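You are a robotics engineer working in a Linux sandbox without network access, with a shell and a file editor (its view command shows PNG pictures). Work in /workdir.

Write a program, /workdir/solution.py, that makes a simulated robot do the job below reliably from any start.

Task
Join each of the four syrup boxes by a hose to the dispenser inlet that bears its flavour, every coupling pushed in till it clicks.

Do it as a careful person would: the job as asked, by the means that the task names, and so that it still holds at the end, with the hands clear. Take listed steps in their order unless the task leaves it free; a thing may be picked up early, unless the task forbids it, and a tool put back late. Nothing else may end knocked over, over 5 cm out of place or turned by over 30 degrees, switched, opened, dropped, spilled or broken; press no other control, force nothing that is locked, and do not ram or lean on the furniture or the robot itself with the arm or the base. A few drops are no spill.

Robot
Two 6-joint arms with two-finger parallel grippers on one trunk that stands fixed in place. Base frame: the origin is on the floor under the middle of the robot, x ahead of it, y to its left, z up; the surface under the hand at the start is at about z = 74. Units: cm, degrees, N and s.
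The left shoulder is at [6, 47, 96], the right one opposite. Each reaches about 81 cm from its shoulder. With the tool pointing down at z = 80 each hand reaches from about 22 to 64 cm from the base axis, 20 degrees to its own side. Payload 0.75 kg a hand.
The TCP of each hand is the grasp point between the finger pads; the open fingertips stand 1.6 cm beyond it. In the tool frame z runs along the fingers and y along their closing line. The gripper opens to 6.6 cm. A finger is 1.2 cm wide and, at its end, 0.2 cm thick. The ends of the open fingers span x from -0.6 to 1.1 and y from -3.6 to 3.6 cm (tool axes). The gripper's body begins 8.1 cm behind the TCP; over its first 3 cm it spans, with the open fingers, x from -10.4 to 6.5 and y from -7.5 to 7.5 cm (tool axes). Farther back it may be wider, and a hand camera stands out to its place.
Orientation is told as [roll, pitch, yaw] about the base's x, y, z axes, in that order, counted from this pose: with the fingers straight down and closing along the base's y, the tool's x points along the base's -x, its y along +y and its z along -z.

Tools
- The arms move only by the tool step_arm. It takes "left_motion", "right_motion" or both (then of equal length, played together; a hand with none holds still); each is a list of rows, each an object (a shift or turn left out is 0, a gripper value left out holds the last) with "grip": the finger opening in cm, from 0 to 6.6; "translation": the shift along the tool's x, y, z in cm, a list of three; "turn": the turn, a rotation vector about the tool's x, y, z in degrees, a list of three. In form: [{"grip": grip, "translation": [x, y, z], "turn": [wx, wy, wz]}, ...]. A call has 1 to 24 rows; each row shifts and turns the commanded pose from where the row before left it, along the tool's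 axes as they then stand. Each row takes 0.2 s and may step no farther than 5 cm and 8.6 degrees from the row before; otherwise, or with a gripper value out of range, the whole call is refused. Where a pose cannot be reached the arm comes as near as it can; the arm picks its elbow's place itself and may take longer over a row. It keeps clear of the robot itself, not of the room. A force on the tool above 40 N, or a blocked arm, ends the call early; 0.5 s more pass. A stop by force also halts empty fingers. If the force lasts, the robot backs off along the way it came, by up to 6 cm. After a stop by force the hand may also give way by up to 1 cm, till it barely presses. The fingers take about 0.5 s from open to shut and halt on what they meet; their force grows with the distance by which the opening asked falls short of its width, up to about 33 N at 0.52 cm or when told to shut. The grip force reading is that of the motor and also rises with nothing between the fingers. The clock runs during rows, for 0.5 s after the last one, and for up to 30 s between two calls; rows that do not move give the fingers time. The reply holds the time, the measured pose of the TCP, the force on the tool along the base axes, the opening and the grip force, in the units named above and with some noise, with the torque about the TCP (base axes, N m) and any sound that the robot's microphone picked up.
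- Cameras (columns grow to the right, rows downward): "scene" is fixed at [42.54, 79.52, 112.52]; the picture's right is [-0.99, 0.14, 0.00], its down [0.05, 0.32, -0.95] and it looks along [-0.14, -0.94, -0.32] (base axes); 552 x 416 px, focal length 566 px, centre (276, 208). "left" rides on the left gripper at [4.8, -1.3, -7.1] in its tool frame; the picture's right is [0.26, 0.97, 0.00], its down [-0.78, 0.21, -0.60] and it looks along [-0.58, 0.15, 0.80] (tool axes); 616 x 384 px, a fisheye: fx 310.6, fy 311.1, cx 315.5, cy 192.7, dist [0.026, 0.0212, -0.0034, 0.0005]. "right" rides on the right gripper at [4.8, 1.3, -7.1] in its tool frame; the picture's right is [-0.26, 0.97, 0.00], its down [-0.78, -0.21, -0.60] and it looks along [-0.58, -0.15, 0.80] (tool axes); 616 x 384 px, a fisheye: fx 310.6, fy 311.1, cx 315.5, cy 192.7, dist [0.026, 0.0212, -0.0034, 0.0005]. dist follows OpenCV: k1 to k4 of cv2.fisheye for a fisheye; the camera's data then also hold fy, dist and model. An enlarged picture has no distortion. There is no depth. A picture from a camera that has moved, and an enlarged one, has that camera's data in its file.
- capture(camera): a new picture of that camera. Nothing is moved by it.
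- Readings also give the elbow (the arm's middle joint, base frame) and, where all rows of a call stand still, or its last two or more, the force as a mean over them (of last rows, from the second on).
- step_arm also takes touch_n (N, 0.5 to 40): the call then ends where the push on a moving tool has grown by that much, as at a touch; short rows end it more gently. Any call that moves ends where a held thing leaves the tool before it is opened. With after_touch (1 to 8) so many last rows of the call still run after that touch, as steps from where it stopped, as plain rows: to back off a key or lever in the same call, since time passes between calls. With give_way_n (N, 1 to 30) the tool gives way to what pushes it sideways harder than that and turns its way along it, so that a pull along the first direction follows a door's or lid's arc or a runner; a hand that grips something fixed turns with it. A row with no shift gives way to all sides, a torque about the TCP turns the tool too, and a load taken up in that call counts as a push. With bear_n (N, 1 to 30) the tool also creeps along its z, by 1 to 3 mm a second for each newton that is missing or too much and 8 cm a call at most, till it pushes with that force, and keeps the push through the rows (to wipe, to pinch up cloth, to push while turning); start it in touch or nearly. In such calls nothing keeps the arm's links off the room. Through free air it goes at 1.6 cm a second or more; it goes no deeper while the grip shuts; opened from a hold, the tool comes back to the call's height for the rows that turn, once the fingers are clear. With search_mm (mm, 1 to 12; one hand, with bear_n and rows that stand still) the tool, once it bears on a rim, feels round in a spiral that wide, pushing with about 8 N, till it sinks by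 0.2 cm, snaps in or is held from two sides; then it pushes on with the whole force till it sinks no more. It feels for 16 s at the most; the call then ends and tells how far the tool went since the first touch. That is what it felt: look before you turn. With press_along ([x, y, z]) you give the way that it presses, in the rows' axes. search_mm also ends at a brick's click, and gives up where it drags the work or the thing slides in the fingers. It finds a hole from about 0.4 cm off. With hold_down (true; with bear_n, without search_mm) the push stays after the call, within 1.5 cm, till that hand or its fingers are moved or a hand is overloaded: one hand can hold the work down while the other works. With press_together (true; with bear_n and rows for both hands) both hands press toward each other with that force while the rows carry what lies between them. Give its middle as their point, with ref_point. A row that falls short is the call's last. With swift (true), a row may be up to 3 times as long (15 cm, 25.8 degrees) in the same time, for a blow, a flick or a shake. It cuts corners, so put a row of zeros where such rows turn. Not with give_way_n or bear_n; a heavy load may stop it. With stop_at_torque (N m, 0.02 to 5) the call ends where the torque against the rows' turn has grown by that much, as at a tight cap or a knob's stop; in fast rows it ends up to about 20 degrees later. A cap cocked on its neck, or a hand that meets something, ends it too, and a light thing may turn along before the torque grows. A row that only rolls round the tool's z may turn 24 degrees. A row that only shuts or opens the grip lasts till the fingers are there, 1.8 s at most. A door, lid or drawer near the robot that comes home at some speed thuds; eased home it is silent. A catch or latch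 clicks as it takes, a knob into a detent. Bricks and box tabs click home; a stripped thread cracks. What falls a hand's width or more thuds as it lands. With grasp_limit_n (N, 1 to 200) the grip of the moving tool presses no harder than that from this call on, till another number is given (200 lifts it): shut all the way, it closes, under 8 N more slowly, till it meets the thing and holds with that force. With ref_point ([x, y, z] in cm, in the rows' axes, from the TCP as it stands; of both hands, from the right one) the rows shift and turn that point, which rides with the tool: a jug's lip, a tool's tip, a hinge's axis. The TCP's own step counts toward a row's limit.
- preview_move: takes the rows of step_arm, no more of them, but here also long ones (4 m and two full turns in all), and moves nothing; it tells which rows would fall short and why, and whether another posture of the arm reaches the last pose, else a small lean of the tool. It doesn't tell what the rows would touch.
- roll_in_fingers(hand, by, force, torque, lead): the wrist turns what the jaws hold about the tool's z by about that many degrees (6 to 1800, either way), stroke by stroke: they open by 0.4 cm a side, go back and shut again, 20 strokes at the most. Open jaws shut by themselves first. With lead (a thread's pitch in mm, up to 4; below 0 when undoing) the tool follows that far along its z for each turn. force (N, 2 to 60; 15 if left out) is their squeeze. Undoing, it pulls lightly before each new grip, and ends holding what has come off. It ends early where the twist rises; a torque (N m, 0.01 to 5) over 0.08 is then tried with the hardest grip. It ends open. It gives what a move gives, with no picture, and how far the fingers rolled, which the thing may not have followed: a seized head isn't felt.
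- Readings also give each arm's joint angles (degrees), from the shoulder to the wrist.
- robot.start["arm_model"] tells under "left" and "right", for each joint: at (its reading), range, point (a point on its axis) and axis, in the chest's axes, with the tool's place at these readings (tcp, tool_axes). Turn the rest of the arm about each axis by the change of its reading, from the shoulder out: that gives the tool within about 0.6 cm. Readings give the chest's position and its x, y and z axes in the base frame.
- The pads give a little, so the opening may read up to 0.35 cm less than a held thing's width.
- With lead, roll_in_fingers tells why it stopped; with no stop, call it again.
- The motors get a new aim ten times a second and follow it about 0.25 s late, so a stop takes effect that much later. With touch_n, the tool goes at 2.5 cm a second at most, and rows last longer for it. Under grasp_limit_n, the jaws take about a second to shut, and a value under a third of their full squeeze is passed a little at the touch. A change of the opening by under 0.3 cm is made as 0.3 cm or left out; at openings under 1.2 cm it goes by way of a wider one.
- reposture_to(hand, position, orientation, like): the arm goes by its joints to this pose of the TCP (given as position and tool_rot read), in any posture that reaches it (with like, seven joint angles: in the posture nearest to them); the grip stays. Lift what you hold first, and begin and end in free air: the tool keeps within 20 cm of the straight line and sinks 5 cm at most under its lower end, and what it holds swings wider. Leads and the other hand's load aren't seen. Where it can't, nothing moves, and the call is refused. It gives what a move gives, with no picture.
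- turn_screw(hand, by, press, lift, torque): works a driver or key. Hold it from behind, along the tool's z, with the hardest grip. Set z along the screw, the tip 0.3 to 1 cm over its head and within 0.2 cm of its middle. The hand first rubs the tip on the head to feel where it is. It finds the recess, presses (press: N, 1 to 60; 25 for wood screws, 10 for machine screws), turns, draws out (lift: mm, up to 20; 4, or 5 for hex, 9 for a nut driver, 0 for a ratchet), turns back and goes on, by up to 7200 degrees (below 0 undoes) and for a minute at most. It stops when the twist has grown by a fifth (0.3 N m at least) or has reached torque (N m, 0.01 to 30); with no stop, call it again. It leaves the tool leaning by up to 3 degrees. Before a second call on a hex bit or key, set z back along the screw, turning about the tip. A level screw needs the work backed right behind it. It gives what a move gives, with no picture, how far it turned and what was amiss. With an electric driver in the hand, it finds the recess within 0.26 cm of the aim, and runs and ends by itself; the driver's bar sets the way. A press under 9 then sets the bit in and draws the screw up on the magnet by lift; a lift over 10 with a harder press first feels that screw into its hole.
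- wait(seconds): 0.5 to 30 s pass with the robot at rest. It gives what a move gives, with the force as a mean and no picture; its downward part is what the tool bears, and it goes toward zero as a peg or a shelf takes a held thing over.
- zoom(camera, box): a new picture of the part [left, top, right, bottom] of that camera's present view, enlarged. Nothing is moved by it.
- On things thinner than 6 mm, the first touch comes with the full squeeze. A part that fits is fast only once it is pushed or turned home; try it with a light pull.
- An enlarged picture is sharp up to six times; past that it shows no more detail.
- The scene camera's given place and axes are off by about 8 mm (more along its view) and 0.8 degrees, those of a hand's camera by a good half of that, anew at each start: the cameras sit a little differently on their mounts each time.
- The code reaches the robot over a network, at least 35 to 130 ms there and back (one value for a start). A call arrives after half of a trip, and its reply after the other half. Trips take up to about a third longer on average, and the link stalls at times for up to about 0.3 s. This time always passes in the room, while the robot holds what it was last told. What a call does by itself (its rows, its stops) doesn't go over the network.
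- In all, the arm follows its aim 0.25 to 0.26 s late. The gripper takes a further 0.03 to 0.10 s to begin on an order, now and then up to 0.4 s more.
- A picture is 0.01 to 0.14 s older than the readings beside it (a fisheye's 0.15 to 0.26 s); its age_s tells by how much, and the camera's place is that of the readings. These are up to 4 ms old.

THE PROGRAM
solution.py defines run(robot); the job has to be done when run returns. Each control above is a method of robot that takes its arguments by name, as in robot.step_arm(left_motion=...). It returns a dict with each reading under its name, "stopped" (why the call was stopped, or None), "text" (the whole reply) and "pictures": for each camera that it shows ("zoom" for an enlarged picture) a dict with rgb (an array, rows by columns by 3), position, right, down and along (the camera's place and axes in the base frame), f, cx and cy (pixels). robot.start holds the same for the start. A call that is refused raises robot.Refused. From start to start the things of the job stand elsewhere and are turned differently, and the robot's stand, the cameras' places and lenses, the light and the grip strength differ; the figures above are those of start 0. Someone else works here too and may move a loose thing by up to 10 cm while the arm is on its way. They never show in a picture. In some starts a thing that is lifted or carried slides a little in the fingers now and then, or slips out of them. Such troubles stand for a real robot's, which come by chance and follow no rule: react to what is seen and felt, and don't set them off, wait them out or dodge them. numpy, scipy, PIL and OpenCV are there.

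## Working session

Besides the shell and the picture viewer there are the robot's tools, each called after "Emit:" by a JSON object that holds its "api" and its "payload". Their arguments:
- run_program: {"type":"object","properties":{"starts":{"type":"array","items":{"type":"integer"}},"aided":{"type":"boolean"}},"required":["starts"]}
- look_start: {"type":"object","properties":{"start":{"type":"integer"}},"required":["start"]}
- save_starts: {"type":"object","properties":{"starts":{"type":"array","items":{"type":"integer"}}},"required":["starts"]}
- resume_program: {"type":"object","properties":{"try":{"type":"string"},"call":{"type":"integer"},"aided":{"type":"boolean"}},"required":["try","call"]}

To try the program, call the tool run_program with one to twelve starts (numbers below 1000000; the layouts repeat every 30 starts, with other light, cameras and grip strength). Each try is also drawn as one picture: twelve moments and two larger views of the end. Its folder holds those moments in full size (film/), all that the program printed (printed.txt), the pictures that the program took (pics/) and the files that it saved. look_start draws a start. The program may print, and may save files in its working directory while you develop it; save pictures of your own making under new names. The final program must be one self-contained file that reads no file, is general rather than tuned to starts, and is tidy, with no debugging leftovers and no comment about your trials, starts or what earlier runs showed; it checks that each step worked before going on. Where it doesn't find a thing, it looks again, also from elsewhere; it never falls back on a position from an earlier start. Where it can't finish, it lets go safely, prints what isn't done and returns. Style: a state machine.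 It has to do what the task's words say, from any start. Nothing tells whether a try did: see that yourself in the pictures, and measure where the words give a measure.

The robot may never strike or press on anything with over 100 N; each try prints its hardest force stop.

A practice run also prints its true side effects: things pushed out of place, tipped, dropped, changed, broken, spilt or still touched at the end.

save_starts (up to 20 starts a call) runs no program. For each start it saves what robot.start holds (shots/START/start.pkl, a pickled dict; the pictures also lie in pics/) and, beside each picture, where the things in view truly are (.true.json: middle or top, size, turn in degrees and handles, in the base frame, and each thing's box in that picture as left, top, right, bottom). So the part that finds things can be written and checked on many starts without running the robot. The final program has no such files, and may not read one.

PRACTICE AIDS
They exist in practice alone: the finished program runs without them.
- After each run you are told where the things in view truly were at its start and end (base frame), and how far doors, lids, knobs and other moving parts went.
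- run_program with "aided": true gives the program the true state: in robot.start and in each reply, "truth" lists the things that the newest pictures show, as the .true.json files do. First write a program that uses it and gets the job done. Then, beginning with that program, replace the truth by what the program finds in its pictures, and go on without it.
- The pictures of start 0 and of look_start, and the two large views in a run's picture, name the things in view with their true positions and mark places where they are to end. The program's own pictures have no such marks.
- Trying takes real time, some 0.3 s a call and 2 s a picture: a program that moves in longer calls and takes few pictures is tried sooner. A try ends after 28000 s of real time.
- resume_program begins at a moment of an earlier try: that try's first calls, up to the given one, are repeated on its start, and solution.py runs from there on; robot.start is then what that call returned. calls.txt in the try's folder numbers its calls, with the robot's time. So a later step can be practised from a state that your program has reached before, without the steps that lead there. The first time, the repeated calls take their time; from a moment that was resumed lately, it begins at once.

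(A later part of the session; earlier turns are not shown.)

```bash
cd /workdir; cat dev/parts/d_map.py
```

```text
# ------------------------------------------------------------------ a map of the hoses

def join_views(pictures):
    """Turns pictures taken from one spot so that each agrees with the one before."""
    finder, matcher = cv2.SIFT_create(contrastThreshold=0.02), cv2.BFMatcher(crossCheck=True)
    features = [finder.detectAndCompute(picture.rgb, picture.clear.astype('u1')) for picture in pictures]
    for i in range(1, len(pictures)):
        (known_points, known), (new_points, new) = features[i - 1], features[i]
        if min(len(known_points), len(new_points)) < 10:
            continue
        pairs = np.array([(known_points[match.queryIdx].pt, new_points[match.trainIdx].pt)
                          for match in matcher.match(known, new)]) + 0.5
        wanted = unit(pictures[i - 1].point(pairs[:, 0], TABLE + 2) - pictures[i].eye)
        seen = pictures[i].ray(pairs[:, 1])
        correction, over_table = np.eye(3), wanted[:, 0] > -0.1
        for tolerance in np.radians([7, 3, 1.5, 0.7, 0.35]):
            agree = over_table & (np.linalg.norm(seen @ correction.T - wanted, axis=1) < tolerance)
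            if agree.sum() >= 6:
                correction = Rotation.align_vectors(wanted[agree], seen[agree])[0].as_matrix()
        pictures[i].axes = pictures[i].axes @ correction.T


def disc(diameter):
    return cv2.getStructuringElement(cv2.MORPH_ELLIPSE, (int(diameter) | 1,) * 2)


class Map:
    """A level plane as the pictures show it, between two corners; columns run along x and rows along y."""
    CELL = 0.2

    def __init__(self, pictures, low, high, height):
        self.low, self.height = np.array(low[:2]), height
        size = ((np.array(high[:2]) - self.low) / self.CELL).astype(int)
        self.points = self.point(np.indices(size).T + 0.5)
        total, weights = 0, 1e-9
        for picture in pictures:
            pixels = picture.project(self.points)
            weight = sample(cv2.distanceTransform(picture.clear.astype('u1'), cv2.DIST_L2, 3), pixels) ** 4
            total, weights = total + weight[..., None] * sample(picture.rgb, pixels), weights + weight
        self.clear = weights > 0.5
        nearest = ndimage.distance_transform_edt(~self.clear, return_distances=False, return_indices=True)
        self.log = np.log(total / weights[..., None] + 15).astype('f4')[tuple(nearest)]

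    def point(self, cells):
        return np.concatenate([self.low + self.CELL * cells, np.full(cells[..., :1].shape, self.height)], -1)

    def value(self, image, points):
        cells = (points[..., :2] - self.low) / self.CELL
        return sample(image, cells.reshape(-1, cells.shape[-2], 2)).reshape(points.shape[:-1] + image.shape[2:])


def front_direction(area, flavour, socket):
    """The axis of a socket, from the level edges of the coloured label above it."""
    likeness = cv2.GaussianBlur(colour_likeness(area, flavour), (0, 0), 1.5)
    dy, dx = np.gradient(likeness)
    near = (np.abs(area.points - socket - [8, 0, 0]) < [5.5, 12, 1]).all(2)
    slants = np.degrees(np.arctan(dy[near] / (dx[near] + 1e-9)))
    votes, edges = np.histogram(slants, 71, (-35.5, 35.5), weights=np.hypot(dx, dy)[near] ** 2)
    return heading(np.radians(edges[ndimage.gaussian_filter1d(votes, 2).argmax()] + 0.5))


def front_spots(area):
    """The coloured spots on a map at the sockets' height that have no other, such as a label's, in front of them."""
    spots = [(flavour, area.point(spot)) for flavour in FLAVOURS for spot in colour_spots(area, flavour, 1 / area.CELL, 0.11)]
    return [(flavour, point) for flavour, point in spots
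            if not any(point[0] - other[0] > max(2, 0.6 * abs(point[1] - other[1])) for _, other in spots)]


def find_sockets(area):
    """The spouts of the boxes and the inlets that the map shows, by flavour and kind."""
    spots, sockets = front_spots(area), {}
    for flavour, point in spots:
        in_row = any(name != flavour and 3.5 < np.linalg.norm(other - point) < 7 for name, other in spots)
        sockets.setdefault((flavour, 'inlet' if in_row else 'box'), point)
    row = sorted((point for (_, kind), point in sockets.items() if kind == 'inlet'), key=lambda point: point[1])
    if len(row) < 3:
        raise Setback('the inlets are not in sight')
    for (flavour, kind), point in sockets.items():
        axis = front_direction(area, flavour, point) if kind == 'box' else unit(np.cross(row[-1] - row[0], UP))
        sockets[flavour, kind] = Line(point - SOCKET.middle * axis, axis)
    return sockets


def track_sockets(area, known):
    """The known sockets where the map shows them, and the keys of those it does show; the others shift with the rest."""
    spots = front_spots(area)
    shifts = {key: [point - line.at(SOCKET.middle) for flavour, point in spots if flavour == key[0]] for key, line in known.items()}
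    small = [shift for options in shifts.values() for shift in options if np.linalg.norm(shift) < 7]
    if len(small) < 2:
        raise Setback('the sockets are not in sight')
    common = np.median(small, 0)
    sockets, seen = {}, set()
    for key, line in known.items():
        # A box may have been moved aside; a spot that lies farther back is its label.
        near = [shift for shift in shifts[key] if np.linalg.norm(shift - common) < (12 if key[1] == 'box' else 2.5)
                and (shift - common)[0] < 3]
        sockets[key] = line.shifted(min(near, key=lambda shift: shift[0] + 0.3 * np.linalg.norm(shift - common), default=common))
        seen.update([key] if near else [])
    return sockets, seen


class Hose(NamedTuple):
    """A way that a hose may run, in steps of 1 cm, to the coupling at its end."""
    path: np.ndarray
    end: Line
    cost: float


class HoseMap(Map):
    """Where the white hoses and their couplings lie."""
    ANGLES = np.radians(np.arange(0, 360, 7.5))

    def __init__(self, pictures, low, high):
        super().__init__(pictures, low, high, TABLE + 0.7)
        self.eye = pictures[-1].eye
        grey = cv2.GaussianBlur(self.log.min(2), (0, 0), 0.5)
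        ground = cv2.morphologyEx(cv2.medianBlur(grey, 5), cv2.MORPH_CLOSE, disc(0.6 / self.CELL))
        lighter = grey - cv2.morphologyEx(ground, cv2.MORPH_OPEN, disc(4.4 / self.CELL))
        contrast = np.maximum(cv2.GaussianBlur(cv2.dilate(lighter, disc(2.6 / self.CELL)), (0, 0), 3), 0.45)
        self.white = np.clip(2 * lighter / contrast - 0.5, 0, 1) * self.clear
        xx, xy, yy = (-6 * ndimage.gaussian_filter(grey, 1.3, order=order) / contrast for order in ((0, 2), (1, 1), (2, 0)))
        self.ridges = np.dstack([(xx + yy) / 2, (yy - xx) / 2, -xy])
        self.beige = cv2.medianBlur(255 * (self.log[..., 0] - self.log[..., 2] > 0.2).astype('u1'), 25) > 0
        self.room = self.CELL * ndimage.distance_transform_edt(self.white < 0.6).astype('f4')
        self.coupling_scores = np.array([self.coupling_score(angle) for angle in self.ANGLES])

    def image_of(self, point):
        """Where a raised point shows on the map."""
        return self.eye + (point - self.eye) * (self.eye[2] - self.height) / (self.eye[2] - point[2])

    def coupling_score(self, angle):
        """For each cell, how much it looks like the middle of a coupling whose hose leaves at this angle."""
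        offsets = (np.indices((55, 55)).T - 27) * self.CELL
        along, aside = offsets @ heading(angle)[:2], np.abs(offsets @ heading(angle + np.pi / 2)[:2])
        kernel = 0
        for first, last, inner, outer, weight in COUPLING_ZONES:
            zone = np.clip(np.min([along - first, last - along, aside - inner, outer - aside], 0) / self.CELL + 0.5, 0, 1)
            kernel = kernel + weight * zone / zone.sum()
        return cv2.filter2D(self.white, -1, kernel.astype('f4')) - 0.3 - 0.4 * self.beige

    def score(self, coupling):
        """How much the map looks like this coupling."""
        sector = round(np.arctan2(*coupling.axis[1::-1]) / self.ANGLES[1]) % len(self.ANGLES)
        return self.value(self.coupling_scores[sector], coupling.at(COUPLING.middle)[None, None]).item()

    def whiteness(self, stretch):
        """How much the map looks like a straight stretch of hose there."""
        cells = stretch.at(COUPLING.middle) + grid(np.linspace(-2, 2, 9), [-0.3, 0, 0.3], [0]) @ axes_along(stretch.axis)
        return self.value(self.white, cells[None]).mean()

    def crowding(self, middles, axes):
        """How near to other hoses couplings would lie at these places."""
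        bodies = middles[:, None] + np.arange(-3, 4)[:, None] * axes[:, None]
        return (2.5 - np.minimum(self.value(self.room, bodies), 2.5)).mean(1) ** 2

    def couplings(self, least):
        """The couplings with at least this score, the clearest first."""
        best = self.coupling_scores.max(0)
        peaks = [tuple(peak) for peak in np.argwhere((best > least) & (best == cv2.dilate(best, disc(2.6 / self.CELL))))]
        return [lying(self.points[peak], heading(self.ANGLES[self.coupling_scores[(..., *peak)].argmax()]))
                for peak in sorted(peaks, key=lambda peak: -best[peak])]

    def follow(self, coupling, edge):
        """The likely ways of the hose that leaves this coupling, by a beam search; one may hang over the table's edge."""
        rear = coupling.at(COUPLING_LENGTH)
        seen = self.image_of(rear)
        length = HOSE_LENGTH + 0.7 * (rear - seen) @ coupling.axis
        aside, bend = grid(np.arange(-1.2, 1.3, 0.2), np.radians([-15, 0, 15])).T
        points = seen + aside[:, None] * axes_along(coupling.axis)[1]
        angles, costs = np.arctan2(*coupling.axis[1::-1]) + bend, aside ** 2
        bends, steps, arrivals, hanging = np.radians([-30, -23, -17, -12, -7, -3, 0, 3, 7, 12, 17, 23, 30]), [], [], []
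        while len(steps) < length + 7:
            angles = angles[:, None] + bends
            ways = np.dstack([np.cos(angles), np.sin(angles), 0 * angles])
            points = points[:, None] + ways
            mean, cosine, sine = np.moveaxis(self.value(self.ridges, points), -1, 0)
            ridge = np.clip(0.5 * mean + 1.5 * (cosine * np.cos(2 * angles) + sine * np.sin(2 * angles)), 0, 1)
            white = (self.value(self.white, points) + self.value(self.white, points - ways / 2)) / 2
            costs = (costs[:, None] + 1.5 * (1 - white) + (1 - ridge) + 6 * bends ** 2).ravel()
            points, ways, angles = points.reshape(-1, 3), ways.reshape(-1, 3), angles.ravel()
            sectors = np.round(angles / self.ANGLES[1]).astype(int)
            order = np.argsort(costs)
            states = np.round(points[order, :2] / 0.3) @ [1e6, 1e3] + sectors[order] % len(self.ANGLES)
            kept = order[np.sort(np.unique(states, return_index=True)[1])[:3000]]
            points, ways, angles, costs = points[kept], ways[kept], angles[kept], costs[kept]
            steps.append((points, kept // len(bends)))
            for i in np.flatnonzero((points[:, 0] < edge - 1.5) & (ways[:, 0] < -0.5) & (len(steps) < length))[:1]:
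                end = lying(points[i] - (length + 3 - len(steps)) * X, X)
                hanging.append((costs[i] - 0.2 * len(steps) + HANGING, len(steps), i, end))
            if len(steps) > length - 7:
                middles = points + (COUPLING_LENGTH - COUPLING.middle) * ways
                columns, rows = np.clip((middles[:, :2] - self.low) / self.CELL, 0, np.array(self.white.shape[::-1]) - 1).astype(int).T
                scores = self.coupling_scores[(sectors[kept] + len(self.ANGLES) // 2) % len(self.ANGLES), rows, columns]
                totals = costs - 0.2 * len(steps) + UNLIKENESS * (1 - scores) + 0.15 * (len(steps) - length) ** 2
                arrivals += [(totals[i], len(steps), i, lying(middles[i], -ways[i])) for i in np.flatnonzero(scores > 0.35)]
        hoses = []
        for total, count, index, end in sorted(arrivals + sorted(hanging)[:1], key=lambda arrival: arrival[0]):
            if len(hoses) < 6 and not any(same_coupling(end, other) for other in [coupling] + [hose.end for hose in hoses]):
                path = []
                for points, parents in steps[count - 1::-1]:
                    path.append(points[index])
                    index = parents[index]
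                hoses.append(Hose(np.array(path[::-1]), end, total))
        return hoses

    def offset_from(self, earlier, point):
        """How far the surroundings of a point of an earlier map lie off on this one, and how alike they look."""
        reach = 5.6
        around = (np.indices(np.array(self.white.shape[::-1]) + 2 * round(reach / self.CELL)).T + 0.5) - reach / self.CELL
        now, fits = cv2.GaussianBlur(self.white, (0, 0), 2), []
        for angle in np.radians([-8, -4, 0, 4, 8]):
            points = point + (self.point(around) - point) @ turn(angle * UP)
            before = cv2.GaussianBlur(earlier.value(earlier.white, points), (0, 0), 2)
            likeness = np.nan_to_num(cv2.matchTemplate(before, now, cv2.TM_CCOEFF_NORMED, mask=self.clear.astype('f4')))
            offsets = reach - self.CELL * np.indices(likeness.shape[::-1]).T
            likeness -= 0.003 * (offsets ** 2).sum(2)
            fits.append((likeness.max(), *offsets.reshape(-1, 2)[likeness.argmax()]))
        likeness, *offset = max(fits)
        return np.array([*offset, 0]), likeness


def lying(middle, axis):
    return Line(np.r_[middle[:2], TABLE + 0.9] - COUPLING.middle * axis, axis)


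def untraced(coupling):
    """The first stretch of a coupling's hose, taken to be straight."""
    return Hose(coupling.at(COUPLING_LENGTH + np.arange(6, 0, -1)[:, None]), coupling, UNTRACED)


def same_coupling(a, b):
    offset = (a.at(COUPLING.middle) - b.at(COUPLING.middle)) @ axes_along(a.axis).T
    return abs(offset[0]) < 3 and abs(offset[1]) < 1.2 and a.axis @ b.axis > 0.7


HOSE_LENGTH = 54
# What it costs to take for a coupling something wholly unlike one, to do without seeing one, and without a traced way.
UNLIKENESS, HANGING, UNTRACED = 14, 17, 22
# Around a coupling's middle: from, to (toward the hose), inner, outer (to either side), weight of whiteness there.
COUPLING_ZONES = [(-1.3, 1.3, -1, 0.4, 0.3), (-1.3, 1.3, 0.4, 0.8, 0.7), (-1.3, 1.3, 1.25, 1.7, -0.4),
                  (-2.9, -2.1, -1, 1.0, -0.5), (-4.4, -3.4, -1, 0.7, -0.2), (1.9, 3.2, 0.6, 1.0, -0.6), (3, 5, -1, 0.3, 0.3)]
```

```bash
cd /workdir; cat dev/parts/e_plan.py
```

```text
# ------------------------------------------------------------------ the survey of one side of the table

def plugged_in(socket):
    """The coupling that sits home in a socket."""
    return Line(socket.at(STEM_LENGTH), -socket.axis)


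def middle_of_inlets(sockets):
    return np.mean([line.origin for (_, kind), line in sockets.items() if kind == 'inlet'], 0)


def look_over(arm, middle, attempt):
    """Pictures of the arm's side of the table, all from one spot; each attempt has another."""
    x, y, z = [(31, 19, 109), (34, 24, 108), (28, 15, 107), (28, 24, 110)][attempt % 4]
    spot, pictures = np.array([x, middle + y * arm.side, z]), []
    for pitch in np.radians([-31, -17, -3, 11, 25]):
        axes = turn(-pitch * Y) @ hand_axes(heading(np.radians(-15 * arm.side)), 0)
        arm.travel(Pose(spot - axes @ arm.camera, axes), grip=6.6)
        if not arm.calibrated:
            arm.calibrate_camera()
        pictures.append(arm.picture())
    join_views(pictures)
    return pictures


def socket_map(pictures):
    middle = pictures[0].eye[1]
    return Map(pictures, (35, middle - 46), (72, middle + 46), SOCKET_HEIGHT)


class Survey:
    """The sockets and hoses on one side of the table, from pictures that are turned by a `correction` first."""

    def __init__(self, side, pictures, correction, sockets, plugged):
        self.side, self.pictures, self.sockets, self.keys = side, pictures, sockets, set(plugged)
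        self.correction = np.eye(3)
        self.read(correction)

    def read(self, correction):
        self.correction = correction @ self.correction
        for picture in self.pictures:
            picture.axes = picture.axes @ correction.T
        self.sockets, self.seen = track_sockets(socket_map(self.pictures), self.sockets)
        self.dispenser = middle_of_inlets(self.sockets)
        middle = self.dispenser + [-15, 18 * self.side, 0]
        self.map = HoseMap(self.pictures, middle - [27, 42, 0], middle + [27, 42, 0])
        self.edge = self.table_edge()
        self.plugged = {key: plugged_in(self.sockets[key]) for key in self.keys}
        self.obstacles = Obstacles(self.sockets, self.plugged)
        self.loose = [coupling for coupling in self.map.couplings(0.42) if self.is_loose(coupling)]

    def amend(self, surveyed, found):
        """Turns the pictures so that a point lies where the hand has found it."""
        self.read(turn_between(unit(surveyed - self.map.eye), unit(np.r_[found[:2], surveyed[2]] - self.map.eye)))

    def table_edge(self):
        """How far ahead of the robot the table begins."""
        colour = self.map.log - self.map.log[..., 1:2] * [1, 0.85, 1]
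        table = np.median(colour[np.abs(self.map.points[..., 0] - self.dispenser[0] + 12) < 8], 0)
        share = (np.linalg.norm(colour - table, axis=2) < 0.15).mean(0)
        return self.map.points[0, np.argmax(share > 0.35), 0]

    def is_loose(self, coupling):
        """Whether something that looks like a coupling lies on the table and is none of the plugged ones."""
        middle = coupling.at(COUPLING.middle)
        for other in self.plugged.values():
            along, aside, _ = axes_along(other.axis) @ (middle - self.map.image_of(other.at(COUPLING.middle)))
            if np.hypot(along, aside) < 1.5 or (abs(along) < 5 and abs(aside) < 2 and abs(coupling.axis @ other.axis) > 0.8):
                return False
        return self.edge - 2 < middle[0] < self.dispenser[0] + 2

    def empty_sockets(self):
        """The sockets that should hold a coupling but plainly do not."""
        def bare(coupling):
            cells = self.map.image_of(coupling.at(COUPLING.middle)) + grid([-0.5, 0, 0.5], [-0.5, 0, 0.5], [0])[None]
            return self.map.value(self.map.white + ~self.map.clear, cells).max() < 0.15
        return {key for key in self.seen & self.keys if abs(self.sockets[key].origin - self.map.eye)[1] < 24 and bare(self.plugged[key])}

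    def certainty(self, coupling):
        """From 0 for what may as well be a crossing of hoses, to 1 for what surely is a coupling."""
        return np.clip((self.map.score(coupling) - 0.6) / 0.3, 0, 1)

    def own(self, hint=None):
        """The likeliest loose couplings that belong to this side, which those do that are near the hint."""
        alone = sum((self.sockets[key].origin - self.dispenser)[1] * self.side < 0 for key in self.keys if key[1] == 'box') >= 2
        return [coupling for coupling in self.loose if (coupling.at(8) - self.dispenser)[1] * self.side > 0
                or (alone and self.certainty(coupling) > 0.3) or (hint and distance(hint.place, coupling) < 7)][:12]

    def hoses_from(self, coupling):
        return [hose for hose in self.map.follow(coupling, self.edge)
                if self.is_loose(hose.end) or hose.path[-1, 0] < self.edge]

    def exposure(self, places):
        """How far places lie within the strip where a coupling may slip off the table or out of the hands' reach."""
        return np.maximum(0, max(self.edge + 6, Arm.TRUNK_FRONT + 11) - places[..., 0])

    def outermost_plug(self):
        return max((self.sockets[key].origin for key in self.keys), key=lambda point: self.side * point[1])

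    def amid_the_plugged(self, points):
        """How far points lie inward of where the plugged hoses may run: back from the outermost plug and a little inward."""
        ahead, aside, _ = np.transpose(points - self.outermost_plug())
        return 3 + 0.2 * ahead - self.side * aside

    def first_ends(self, spare_hose):
        """The hoses whose ends may go to a box, the best first.

        Of two hoses the rear one goes first, lest the other sweep it off the table. Of a hose's ends the one goes first
        from which it will curve toward the inlets without a loop, unless the other lies exposed.
        """
        ends = []
        for coupling in self.own():
            stub = untraced(coupling)
            hose = min(self.hoses_from(coupling) + [stub._replace(path=stub.path[::-1])], key=lambda hose: hose.cost)
            steps = np.diff(hose.path, axis=0)
            curve = self.side * np.cross(steps[:-1], steps[1:])[:, 2].sum()
            cost = (1 - 0.7 * self.certainty(coupling)) * (hose.cost + UNLIKENESS * (1 - self.map.score(coupling)))
            cost += spare_hose * max(0, hose.path[:, 0].mean() - self.edge - 8)
            exposure = self.exposure(hose.end.at(COUPLING.middle))
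            ends.append(Hose(hose.path[::-1], coupling, cost + 2 * np.clip(1 - curve, 0, 2) + min(30, 0.5 * exposure * (exposure + 4))))
            ends += [hose._replace(cost=cost + 4)] * int(exposure > 4)
        return best_for_each_end(ends)[:4]

    def far_ends(self, key, hint, spare_hose):
        """The ways that the hose may run that is plugged in here, the likeliest first.

        A way costs what it costs by itself, plus the best account of the couplings that are then left over.
        """
        own = self.own(hint)
        ways = [(coupling, way) for coupling in own for way in self.hoses_from(coupling)] if spare_hose else []
        hoses = self.hoses_from(self.plugged[key])
        hoses += [untraced(coupling)._replace(cost=UNTRACED + UNLIKENESS * (1 - self.map.score(coupling))) for coupling in own]

        def left_over(*used):
            return 12 * sum(self.certainty(coupling) for coupling in own if not any(same_coupling(coupling, end) for end in used))

        ends = []
        for hose in hoses:
            accounts = [way.cost + UNLIKENESS * (1 - self.map.score(start)) + 0.5 * (cdist(way.path, hose.path).min(1) < 0.6).sum()
                        + left_over(hose.end, start, way.end)
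                        for start, way in ways if not (same_coupling(start, hose.end) or same_coupling(way.end, hose.end))]
            end = next((coupling for coupling in self.loose if same_coupling(coupling, hose.end)), hose.end)
            cost = hose.cost + min(accounts + [UNTRACED * spare_hose + left_over(hose.end)])
            ends.append(Hose(hose.path, end, cost - (hint.weight * np.exp(-(distance(hint.place, end) / 6) ** 2) if hint else 0)))
        return best_for_each_end(ends)


def best_for_each_end(hoses):
    hoses = sorted(hoses, key=lambda hose: hose.cost)
    return [hose for i, hose in enumerate(hoses) if not any(same_coupling(hose.end, other.end) for other in hoses[:i])]


class Hint(NamedTuple):
    """Where the free end of a hose was last known to lie, and how much that counts."""
    place: Line
    weight: float


def distance(a, b):
    """How far two couplings lie apart."""
    return np.linalg.norm((a.at(COUPLING.middle) - b.at(COUPLING.middle))[:2])


# ------------------------------------------------------------------ room for the hand

def hand_points(opening):
    """Points all over the hand, in the tool's axes."""
    fingers = [(x, side * (opening / 2 + y), z) for share in np.linspace(0, 1, 9) for side in (1, -1)
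               for x, y, z in [(-0.2 - 2.1 * share, 0.2 + 2.8 * share, 1.67 - 7.2 * share),
                               (0.8 + 1.9 * share, 0.2 + 2.8 * share, 1.67 - 7.2 * share)]]
    return np.concatenate([fingers, HAND_BODY])


class Obstacles:
    """The boxes, the dispenser, the sockets and the plugged couplings, as upright blocks along the sockets' axes."""
    # From, to (along the axis), half the width, and the height of the top above the table.
    SPOUT, PLUG = (0, SOCKET_LENGTH, 1.4, 5.7), (STEM_LENGTH - COUPLING_LENGTH, 0, 0.9, 5.1)
    BODIES = {'box': [(SOCKET_LENGTH, 24, 5.5, 11.5)], 'inlet': [(SOCKET_LENGTH, 24, 4, 8.5), (7, 24, 4, 30)]}

    def __init__(self, sockets, plugged):
        blocks = [(key, size) for key in sockets for size in [self.SPOUT] + self.BODIES[key[1]] + [self.PLUG] * (key in plugged)]
        self.spouts = [key if size is self.SPOUT else None for key, size in blocks]
        self.first, self.last, self.half_width, self.top = np.array([size for _, size in blocks]).T
        self.frames = np.array([axes_along(sockets[key].axis)[:2] for key, _ in blocks])
        self.origins = np.array([sockets[key].origin for key, _ in blocks])

    def clearance(self, points, but=None):
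        """The least distance of the points from the blocks; the spout `but` does not count."""
        along, aside = np.einsum('pbk,bik->ipb', points[:, None] - self.origins, self.frames)
        beyond = np.array([np.maximum(self.first - along, along - self.last), np.abs(aside) - self.half_width,
                           points[:, 2:] - TABLE - self.top])
        distances = np.linalg.norm(np.maximum(beyond, 0), axis=0) + np.minimum(beyond.max(0), 0)
        return distances[:, [but is None or key != but for key in self.spouts]].min()

    def hand_clearance(self, pose, opening, but=None):
        return self.clearance(pose.to_base(hand_points(opening)), but)


# ------------------------------------------------------------------ planning

class Grasp(NamedTuple):
    """How the fingers take a lying coupling: `place` cm from its tip, facing its tip or else `backward`.

    A stretch of hose is taken like a coupling that would lie in its place.
    """
    place: float = 3.3
    tilt: float = 25
    roll: float = 0
    opening: float = 3.4
    backward: bool = False
    on_hose: bool = False

    def upward(self, coupling):
        return -hand_axes(coupling.axis if self.backward else -coupling.axis, 0, self.roll)[:, 2]

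    def pose(self, coupling):
        """Where the TCP is when the lower fingertip just reaches the surface that the coupling lies on."""
        tilt, roll = np.radians([self.tilt, self.roll])
        height = 1.67 * np.cos(tilt) + 0.3 * np.sin(tilt) + 0.5 * abs(np.sin(tilt))
        height += ((self.opening / 2 + 0.2) * abs(np.sin(roll)) - 0.9) / np.cos(roll)
        return Pose(coupling.at(self.place) + height * self.upward(coupling),
                    hand_axes(coupling.axis if self.backward else -coupling.axis, self.tilt, self.roll))

    def clutter(self, area, coupling):
        """How white the map is where the fingertips come down."""
        ahead = 0.012 * self.tilt * (1 if self.backward else -1)
        length, inner = (1.8, 0.95) if self.on_hose else (0.8, 1.45)
        lengths, widths = np.linspace(-length, length, 5) + self.place + ahead, np.linspace(inner, self.opening / 2 + 0.6, 4)
        zones = [coupling.origin + grid(lengths, side * widths, [0]) @ axes_along(coupling.axis) for side in (1, -1)]
        return area.value(area.white, np.array(zones)).mean(1).sum() * (1 + 2 * self.on_hose)

    def awkwardness(self):
        if self.on_hose:
            return self.tilt / 20 + (self.roll / 8) ** 2 + 3.4 - self.opening
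        return (2 * abs(self.place - 3.3) ** 0.5 + abs(self.tilt - 25) / 15 + (self.roll / 11) ** 2
                + 2.5 * (3.4 - self.opening) + 2 * self.backward)


ROLLS = (0, 10, -10, 18, -18)
PLUGGING_GRASPS = [Grasp(*values) for values in itertools.product((3.3, 2.9, 3.9), (25, 35), ROLLS, (3.4, 2.7))]
SHIFTING_GRASPS = [Grasp(*values) for values in itertools.product((3.3, 2.2, 4.1), (25, 0), ROLLS, (3.4, 2.7), (False, True))]
SHIFTING_GRASPS += [Grasp(3.3, tilt, roll, 2.5) for tilt in (25, 0) for roll in (27, -27)]
TUGGING_GRASPS = [Grasp(3.1, *values, True) for values in itertools.product((0, 20), (0, 10, -10), (3, 2.2), (False, True))]
TWIST, TUG_HEIGHT, DRAG_HEIGHT, DRAG_OUT = 8, 2.5, 6, 37


def backed_off(pose, distance):
    return pose.shifted(pose.axes @ [0.2 * distance, 0, -distance])


def best_grasp(arm, survey, coupling, grasps, failures):
    """The cost and the best of these grasps, or None; those like one that has failed here cost more."""
    failed = [grasp for place, grasp in failures if distance(place, coupling) < 3]
    costs = [grasp.awkwardness() + 10 * grasp.clutter(survey.map, coupling)
             + sum(2 + 4 * (grasp.place == other.place) for other in failed) for grasp in grasps]
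    best = None
    for cost, grasp in sorted(zip(costs, grasps)):
        if best and cost > best[0]:
            break
        pose = grasp.pose(coupling)
        poses = [pose, backed_off(pose, 5), backed_off(pose, 5).raised_to(CARRY_HEIGHT)]
        if all(arm.reaches(each, spare=1.5) for each in poses):
            clearance = min(survey.obstacles.hand_clearance(each, grasp.opening) for each in poses)
            cost += 2 * max(0, 2 - clearance) ** 2
            if clearance > 0.4 and (best is None or cost < best[0]):
                best = cost, grasp
    return best


def tilt_of(held):
    """By how many degrees the hand leans back when the coupling that it holds is level."""
    return np.degrees(np.arctan2(-held.axis[2], held.axis[0]))


def plugging_pose(held, socket, gap, roll):
    """The pose that puts the tip of a coupling, held as given, `gap` before a socket."""
    axes = hand_axes(socket.axis, tilt_of(held), roll)
    axes = turn_between(axes @ -held.axis, socket.axis) @ axes
    return Pose(socket.at(-gap) - axes @ held.origin, axes)


def plugging_roll(arm, survey, key, socket, held, spare):
    """The cost and the best roll of the hand for plugging, or None. `socket` is where the arm will find the socket."""
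    options = []
    for roll in np.arange(-20, 36, 2.5) * -arm.side:
        twists = [plugging_pose(held, socket, -STEM_LENGTH - 0.4, roll + twist) for twist in (TWIST, -TWIST)]
        if all(arm.reaches(pose, spare) for pose in twists + [plugging_pose(held, socket, 5, roll)]):
            surveyed = [plugging_pose(held, survey.sockets[key], -STEM_LENGTH, roll + twist) for twist in (TWIST, -TWIST)]
            clearance = min(survey.obstacles.hand_clearance(pose, 2.2, but=key) for pose in surveyed)
            stretch = max(map(arm.stretch, twists))
            cost = (roll / 18) ** 2 + 2 * max(0, 1.5 - clearance) ** 2 + 0.1 * max(0, stretch + 4 - arm.REACH) ** 2
            options += [(cost, roll)] * int(clearance > 0.3 * spare - 0.3)
    return min(options, default=None)


def nominal_hold(tilt):
    coupling = Line(np.zeros(3), -X)
    return coupling.to_tool(Grasp(tilt=tilt).pose(coupling))


def resting_place(survey, arm, grasp, taker, spare, before, anchor):
    """Where and with which grasp `arm` can lay a coupling down: in the open, away from where it lay `before`,
    and where `taker` reaches it with some to `spare`.

    A hose that is let go takes the shape of a V. Its ends point away from the V's bend, which should stay on the table.
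    `anchor` is the coupling at the far end of the hose, if that is plugged in.
    """
    leg = 0.48 * HOSE_LENGTH
    rears = grid(np.arange(survey.edge + 5, survey.dispenser[0] - 10, 1.2),
                 survey.dispenser[1] + survey.side * np.arange(-18, 40, 1.2), [TABLE + 0.9])
    bends = (before if anchor is None else anchor).at(COUPLING_LENGTH + leg) * LEVEL + (TABLE + 0.9) * UP
    for _ in range(30):
        if anchor is not None:
            start = anchor.at(COUPLING_LENGTH) * LEVEL + (TABLE + 0.9) * UP
            bends = start + leg * unit(bends - start)
        bends = rears + leg * unit(bends - rears)
    axes = unit(bends - rears)
    costs = 1.2 * survey.map.crowding(rears - 2 * axes, axes) + 0.3 * np.maximum(0, survey.edge - bends[:, 0]) ** 2
    if anchor is not None:
        costs += np.maximum(0, np.linalg.norm(rears - start, axis=1) - 1.6 * leg) ** 2
    options = []
    for cost, rear, axis in zip(costs, rears, axes):
        place = Line(rear - COUPLING_LENGTH * axis, axis)
        cost += 0.1 * abs(distance(place, before) - 8)
        cost += 2 * survey.exposure(place.at(COUPLING.middle) - X)
        cost += 0.15 * max(0, arm.stretch(grasp._replace(roll=0).pose(place)) - arm.REACH) ** 2
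        # A coupling that is let go swings a little.
        stretch = max(taker.stretch(Grasp().pose(lying(place.at(COUPLING.middle), swung))) for swung in axes_near(axis, (-20, 20)))
        options.append((cost + 0.15 * max(0, stretch + spare - taker.REACH) ** 2, place))
    for cost, place in sorted(options, key=lambda option: option[0])[:400]:
        for laying in (grasp._replace(roll=roll, opening=2.7) for roll in ROLLS):
            pose = laying.pose(place)
            if (all(arm.reaches(each, spare=1) for each in (pose, pose.raised_to(CARRY_HEIGHT + 2)))
                    and min(survey.obstacles.hand_clearance(each, 3.4) for each in (pose, Grasp().pose(place))) > 2.5):
                note('  rest', cost, place, laying)
                return place, laying
    raise Setback('there is no place to lay the coupling down')


def dragged(chain, shifts, turns):
    """The middles and axes of the coupling that ends a chain of points, after each shift and turn of the first link."""
    links = np.diff(chain, axis=0)
    chains = np.repeat(chain[:, None], len(shifts), 1)
    for share in np.linspace(0.1, 1, 10):
        chains[0] = chain[0] + share * shifts
        chains[1] = chains[0] + turn(share * turns[:, None] * UP) @ links[0]
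        for i in range(2, len(chain)):
            chains[i] = chains[i - 1] + np.linalg.norm(links[i - 1]) * unit(chains[i] - chains[i - 1])
    return chains[-1], unit(chains[-2] - chains[-1])


class Tug(NamedTuple):
    """A pull on a stretch of hose along a `way` of poses, which should bring the hose's end to the `outcome`."""
    cost: float
    arm: Arm
    stretch: Line
    grasp: Grasp
    way: list
    outcome: Line


def tugs_on(hose, arms, survey, anchor, failures):
    """Yields ways to tug at a hose; `anchor` is the coupling at its far end, if that is plugged in."""
    chain = np.vstack([hose.path, hose.end.at(COUPLING.middle)]) * LEVEL
    for i in range(2 if anchor is None else 14, len(chain) - 3, 2):
        stretch = lying(chain[i], unit(chain[i - 2] - chain[i + 2]))
        if chain[i, 0] < survey.edge + 1 or survey.map.whiteness(stretch) < 0.5:
            continue
        places = chain[i] + grid(*[np.arange(-22, 23, 2.0)] * 2, [0])
        ahead, aside = (places - survey.dispenser)[:, :2].T
        usable, turns = (survey.exposure(places) < 3) & (ahead < -9) & (np.abs(aside) < 52), np.zeros(len(places))
        if anchor is not None:
            # The plugged part has to stay slack; a short one swings about its socket.
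            now, then = (points - anchor.at(COUPLING_LENGTH) * LEVEL for points in (chain[i], places))
            usable &= np.abs(np.linalg.norm(then, axis=1) - 0.68 * min(i, 28)) < 0.2 * i
            turns = np.arctan2(np.cross(now, then)[:, 2], then @ now) * np.clip((36 - i) / 12, 0, 1)
        shifts = places - chain[i]
        middles, axes = dragged(np.vstack([chain[i], chain[i + 4:-2:4], chain[-1]]), shifts, turns)
        ahead, aside = (middles - survey.dispenser)[:, :2].T
        costs = (1.5 * survey.map.crowding(middles, axes) + 3 * np.maximum(0, axes[:, 0]) + 0.15 * np.linalg.norm(shifts, axis=1)
                 + survey.exposure(middles - 2 * X) + np.maximum(0, ahead + 12) + np.maximum(0, abs(survey.side * aside - 15) - 25)
                 + np.maximum(0, 8 - np.linalg.norm(middles - chain[-1], axis=1)) + 0.12 * (len(chain) - i))
        for arm in arms:
            cost, grasp = best_grasp(arm, survey, stretch, TUGGING_GRASPS, failures) or (0, None)
            for k in np.flatnonzero(usable)[np.argsort(costs[usable])][:40 if grasp else 0]:
                start, rotation = grasp.pose(stretch), turn(turns[k] * UP)
                pose = Pose(start.position + shifts[k], rotation @ start.axes)
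                if (all(arm.reaches(each, spare=1.5) for each in (pose, pose.raised_to(CARRY_HEIGHT + 2)))
                        and np.abs(arm.solve(pose) - arm.solve(start)).max() < np.pi / 2
                        and survey.obstacles.hand_clearance(pose, 3.4) > 2):
                    way = [pose.shifted(TUG_HEIGHT * UP), pose.shifted(UP)]
                    yield Tug(hose.cost + cost + costs[k], arm, stretch, grasp, way, lying(middles[k], axes[k]))
                    break


def drags_on(hose, arm, survey, failures):
    """Yields ways to drag a loose hose out past the plugged ones, bend first, so that it lies as a U with its ends inward."""
    path, inward = hose.path * LEVEL, -survey.side * Y
    apex = np.linalg.norm(path - (path[0] + path[-1]) / 2, axis=1).argmax()
    rotation = turn_between(unit(path.mean(0) - path[apex]), inward)
    goal = np.array([max(survey.edge + 9, Arm.TRUNK_FRONT + 14), survey.outermost_plug()[1], 0]) - DRAG_OUT * inward
    for i, backward in itertools.product(range(3, len(path) - 3, 2), (False, True)):
        stretch = lying(path[i], unit(path[i - 2] - path[i + 2]))
        if path[i, 0] < survey.edge + 1 or survey.map.whiteness(stretch) < 0.45:
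            continue
        grasps = [grasp for grasp in TUGGING_GRASPS if grasp.backward == backward]
        cost, grasp = best_grasp(arm, survey, stretch, grasps, failures) or (0, None)
        for ahead in range(0, 12 if grasp else 0, 3):
            start, shift = grasp.pose(stretch), goal + ahead * X - path[apex]
            end = start.turned(rotation, path[apex]).shifted(shift)
            way = [end.shifted(12 * inward + DRAG_HEIGHT * UP), end.shifted(-3 * inward + DRAG_HEIGHT * UP), end.shifted(UP)]
            if (all(arm.reaches(pose, spare=1) for pose in way + [backed_off(end, 5).raised_to(CARRY_HEIGHT + 2)])
                    and np.abs(arm.solve(way[0]) - arm.solve(start)).max() < 2.4
                    and min(survey.obstacles.hand_clearance(pose, 1) for pose in arm.route(start, way[0])) > 0.4):
                cost += 0.25 * abs(i - apex) + 0.5 * ahead + 0.5 * max(0, survey.amid_the_plugged(path[i]))
                outcome = hose.end.to_tool(start).to_base(end)
                yield Tug(cost, arm, stretch, grasp, way, outcome)
                break


def best_tug(hoses, *setting):
    """The best tug on the likeliest of these hoses that allows one, or None."""
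    tugs = (min(tugs_on(hose, *setting), key=lambda tug: tug.cost, default=None) for hose in hoses)
    return next((tug for tug in tugs if tug is not None), None)
```

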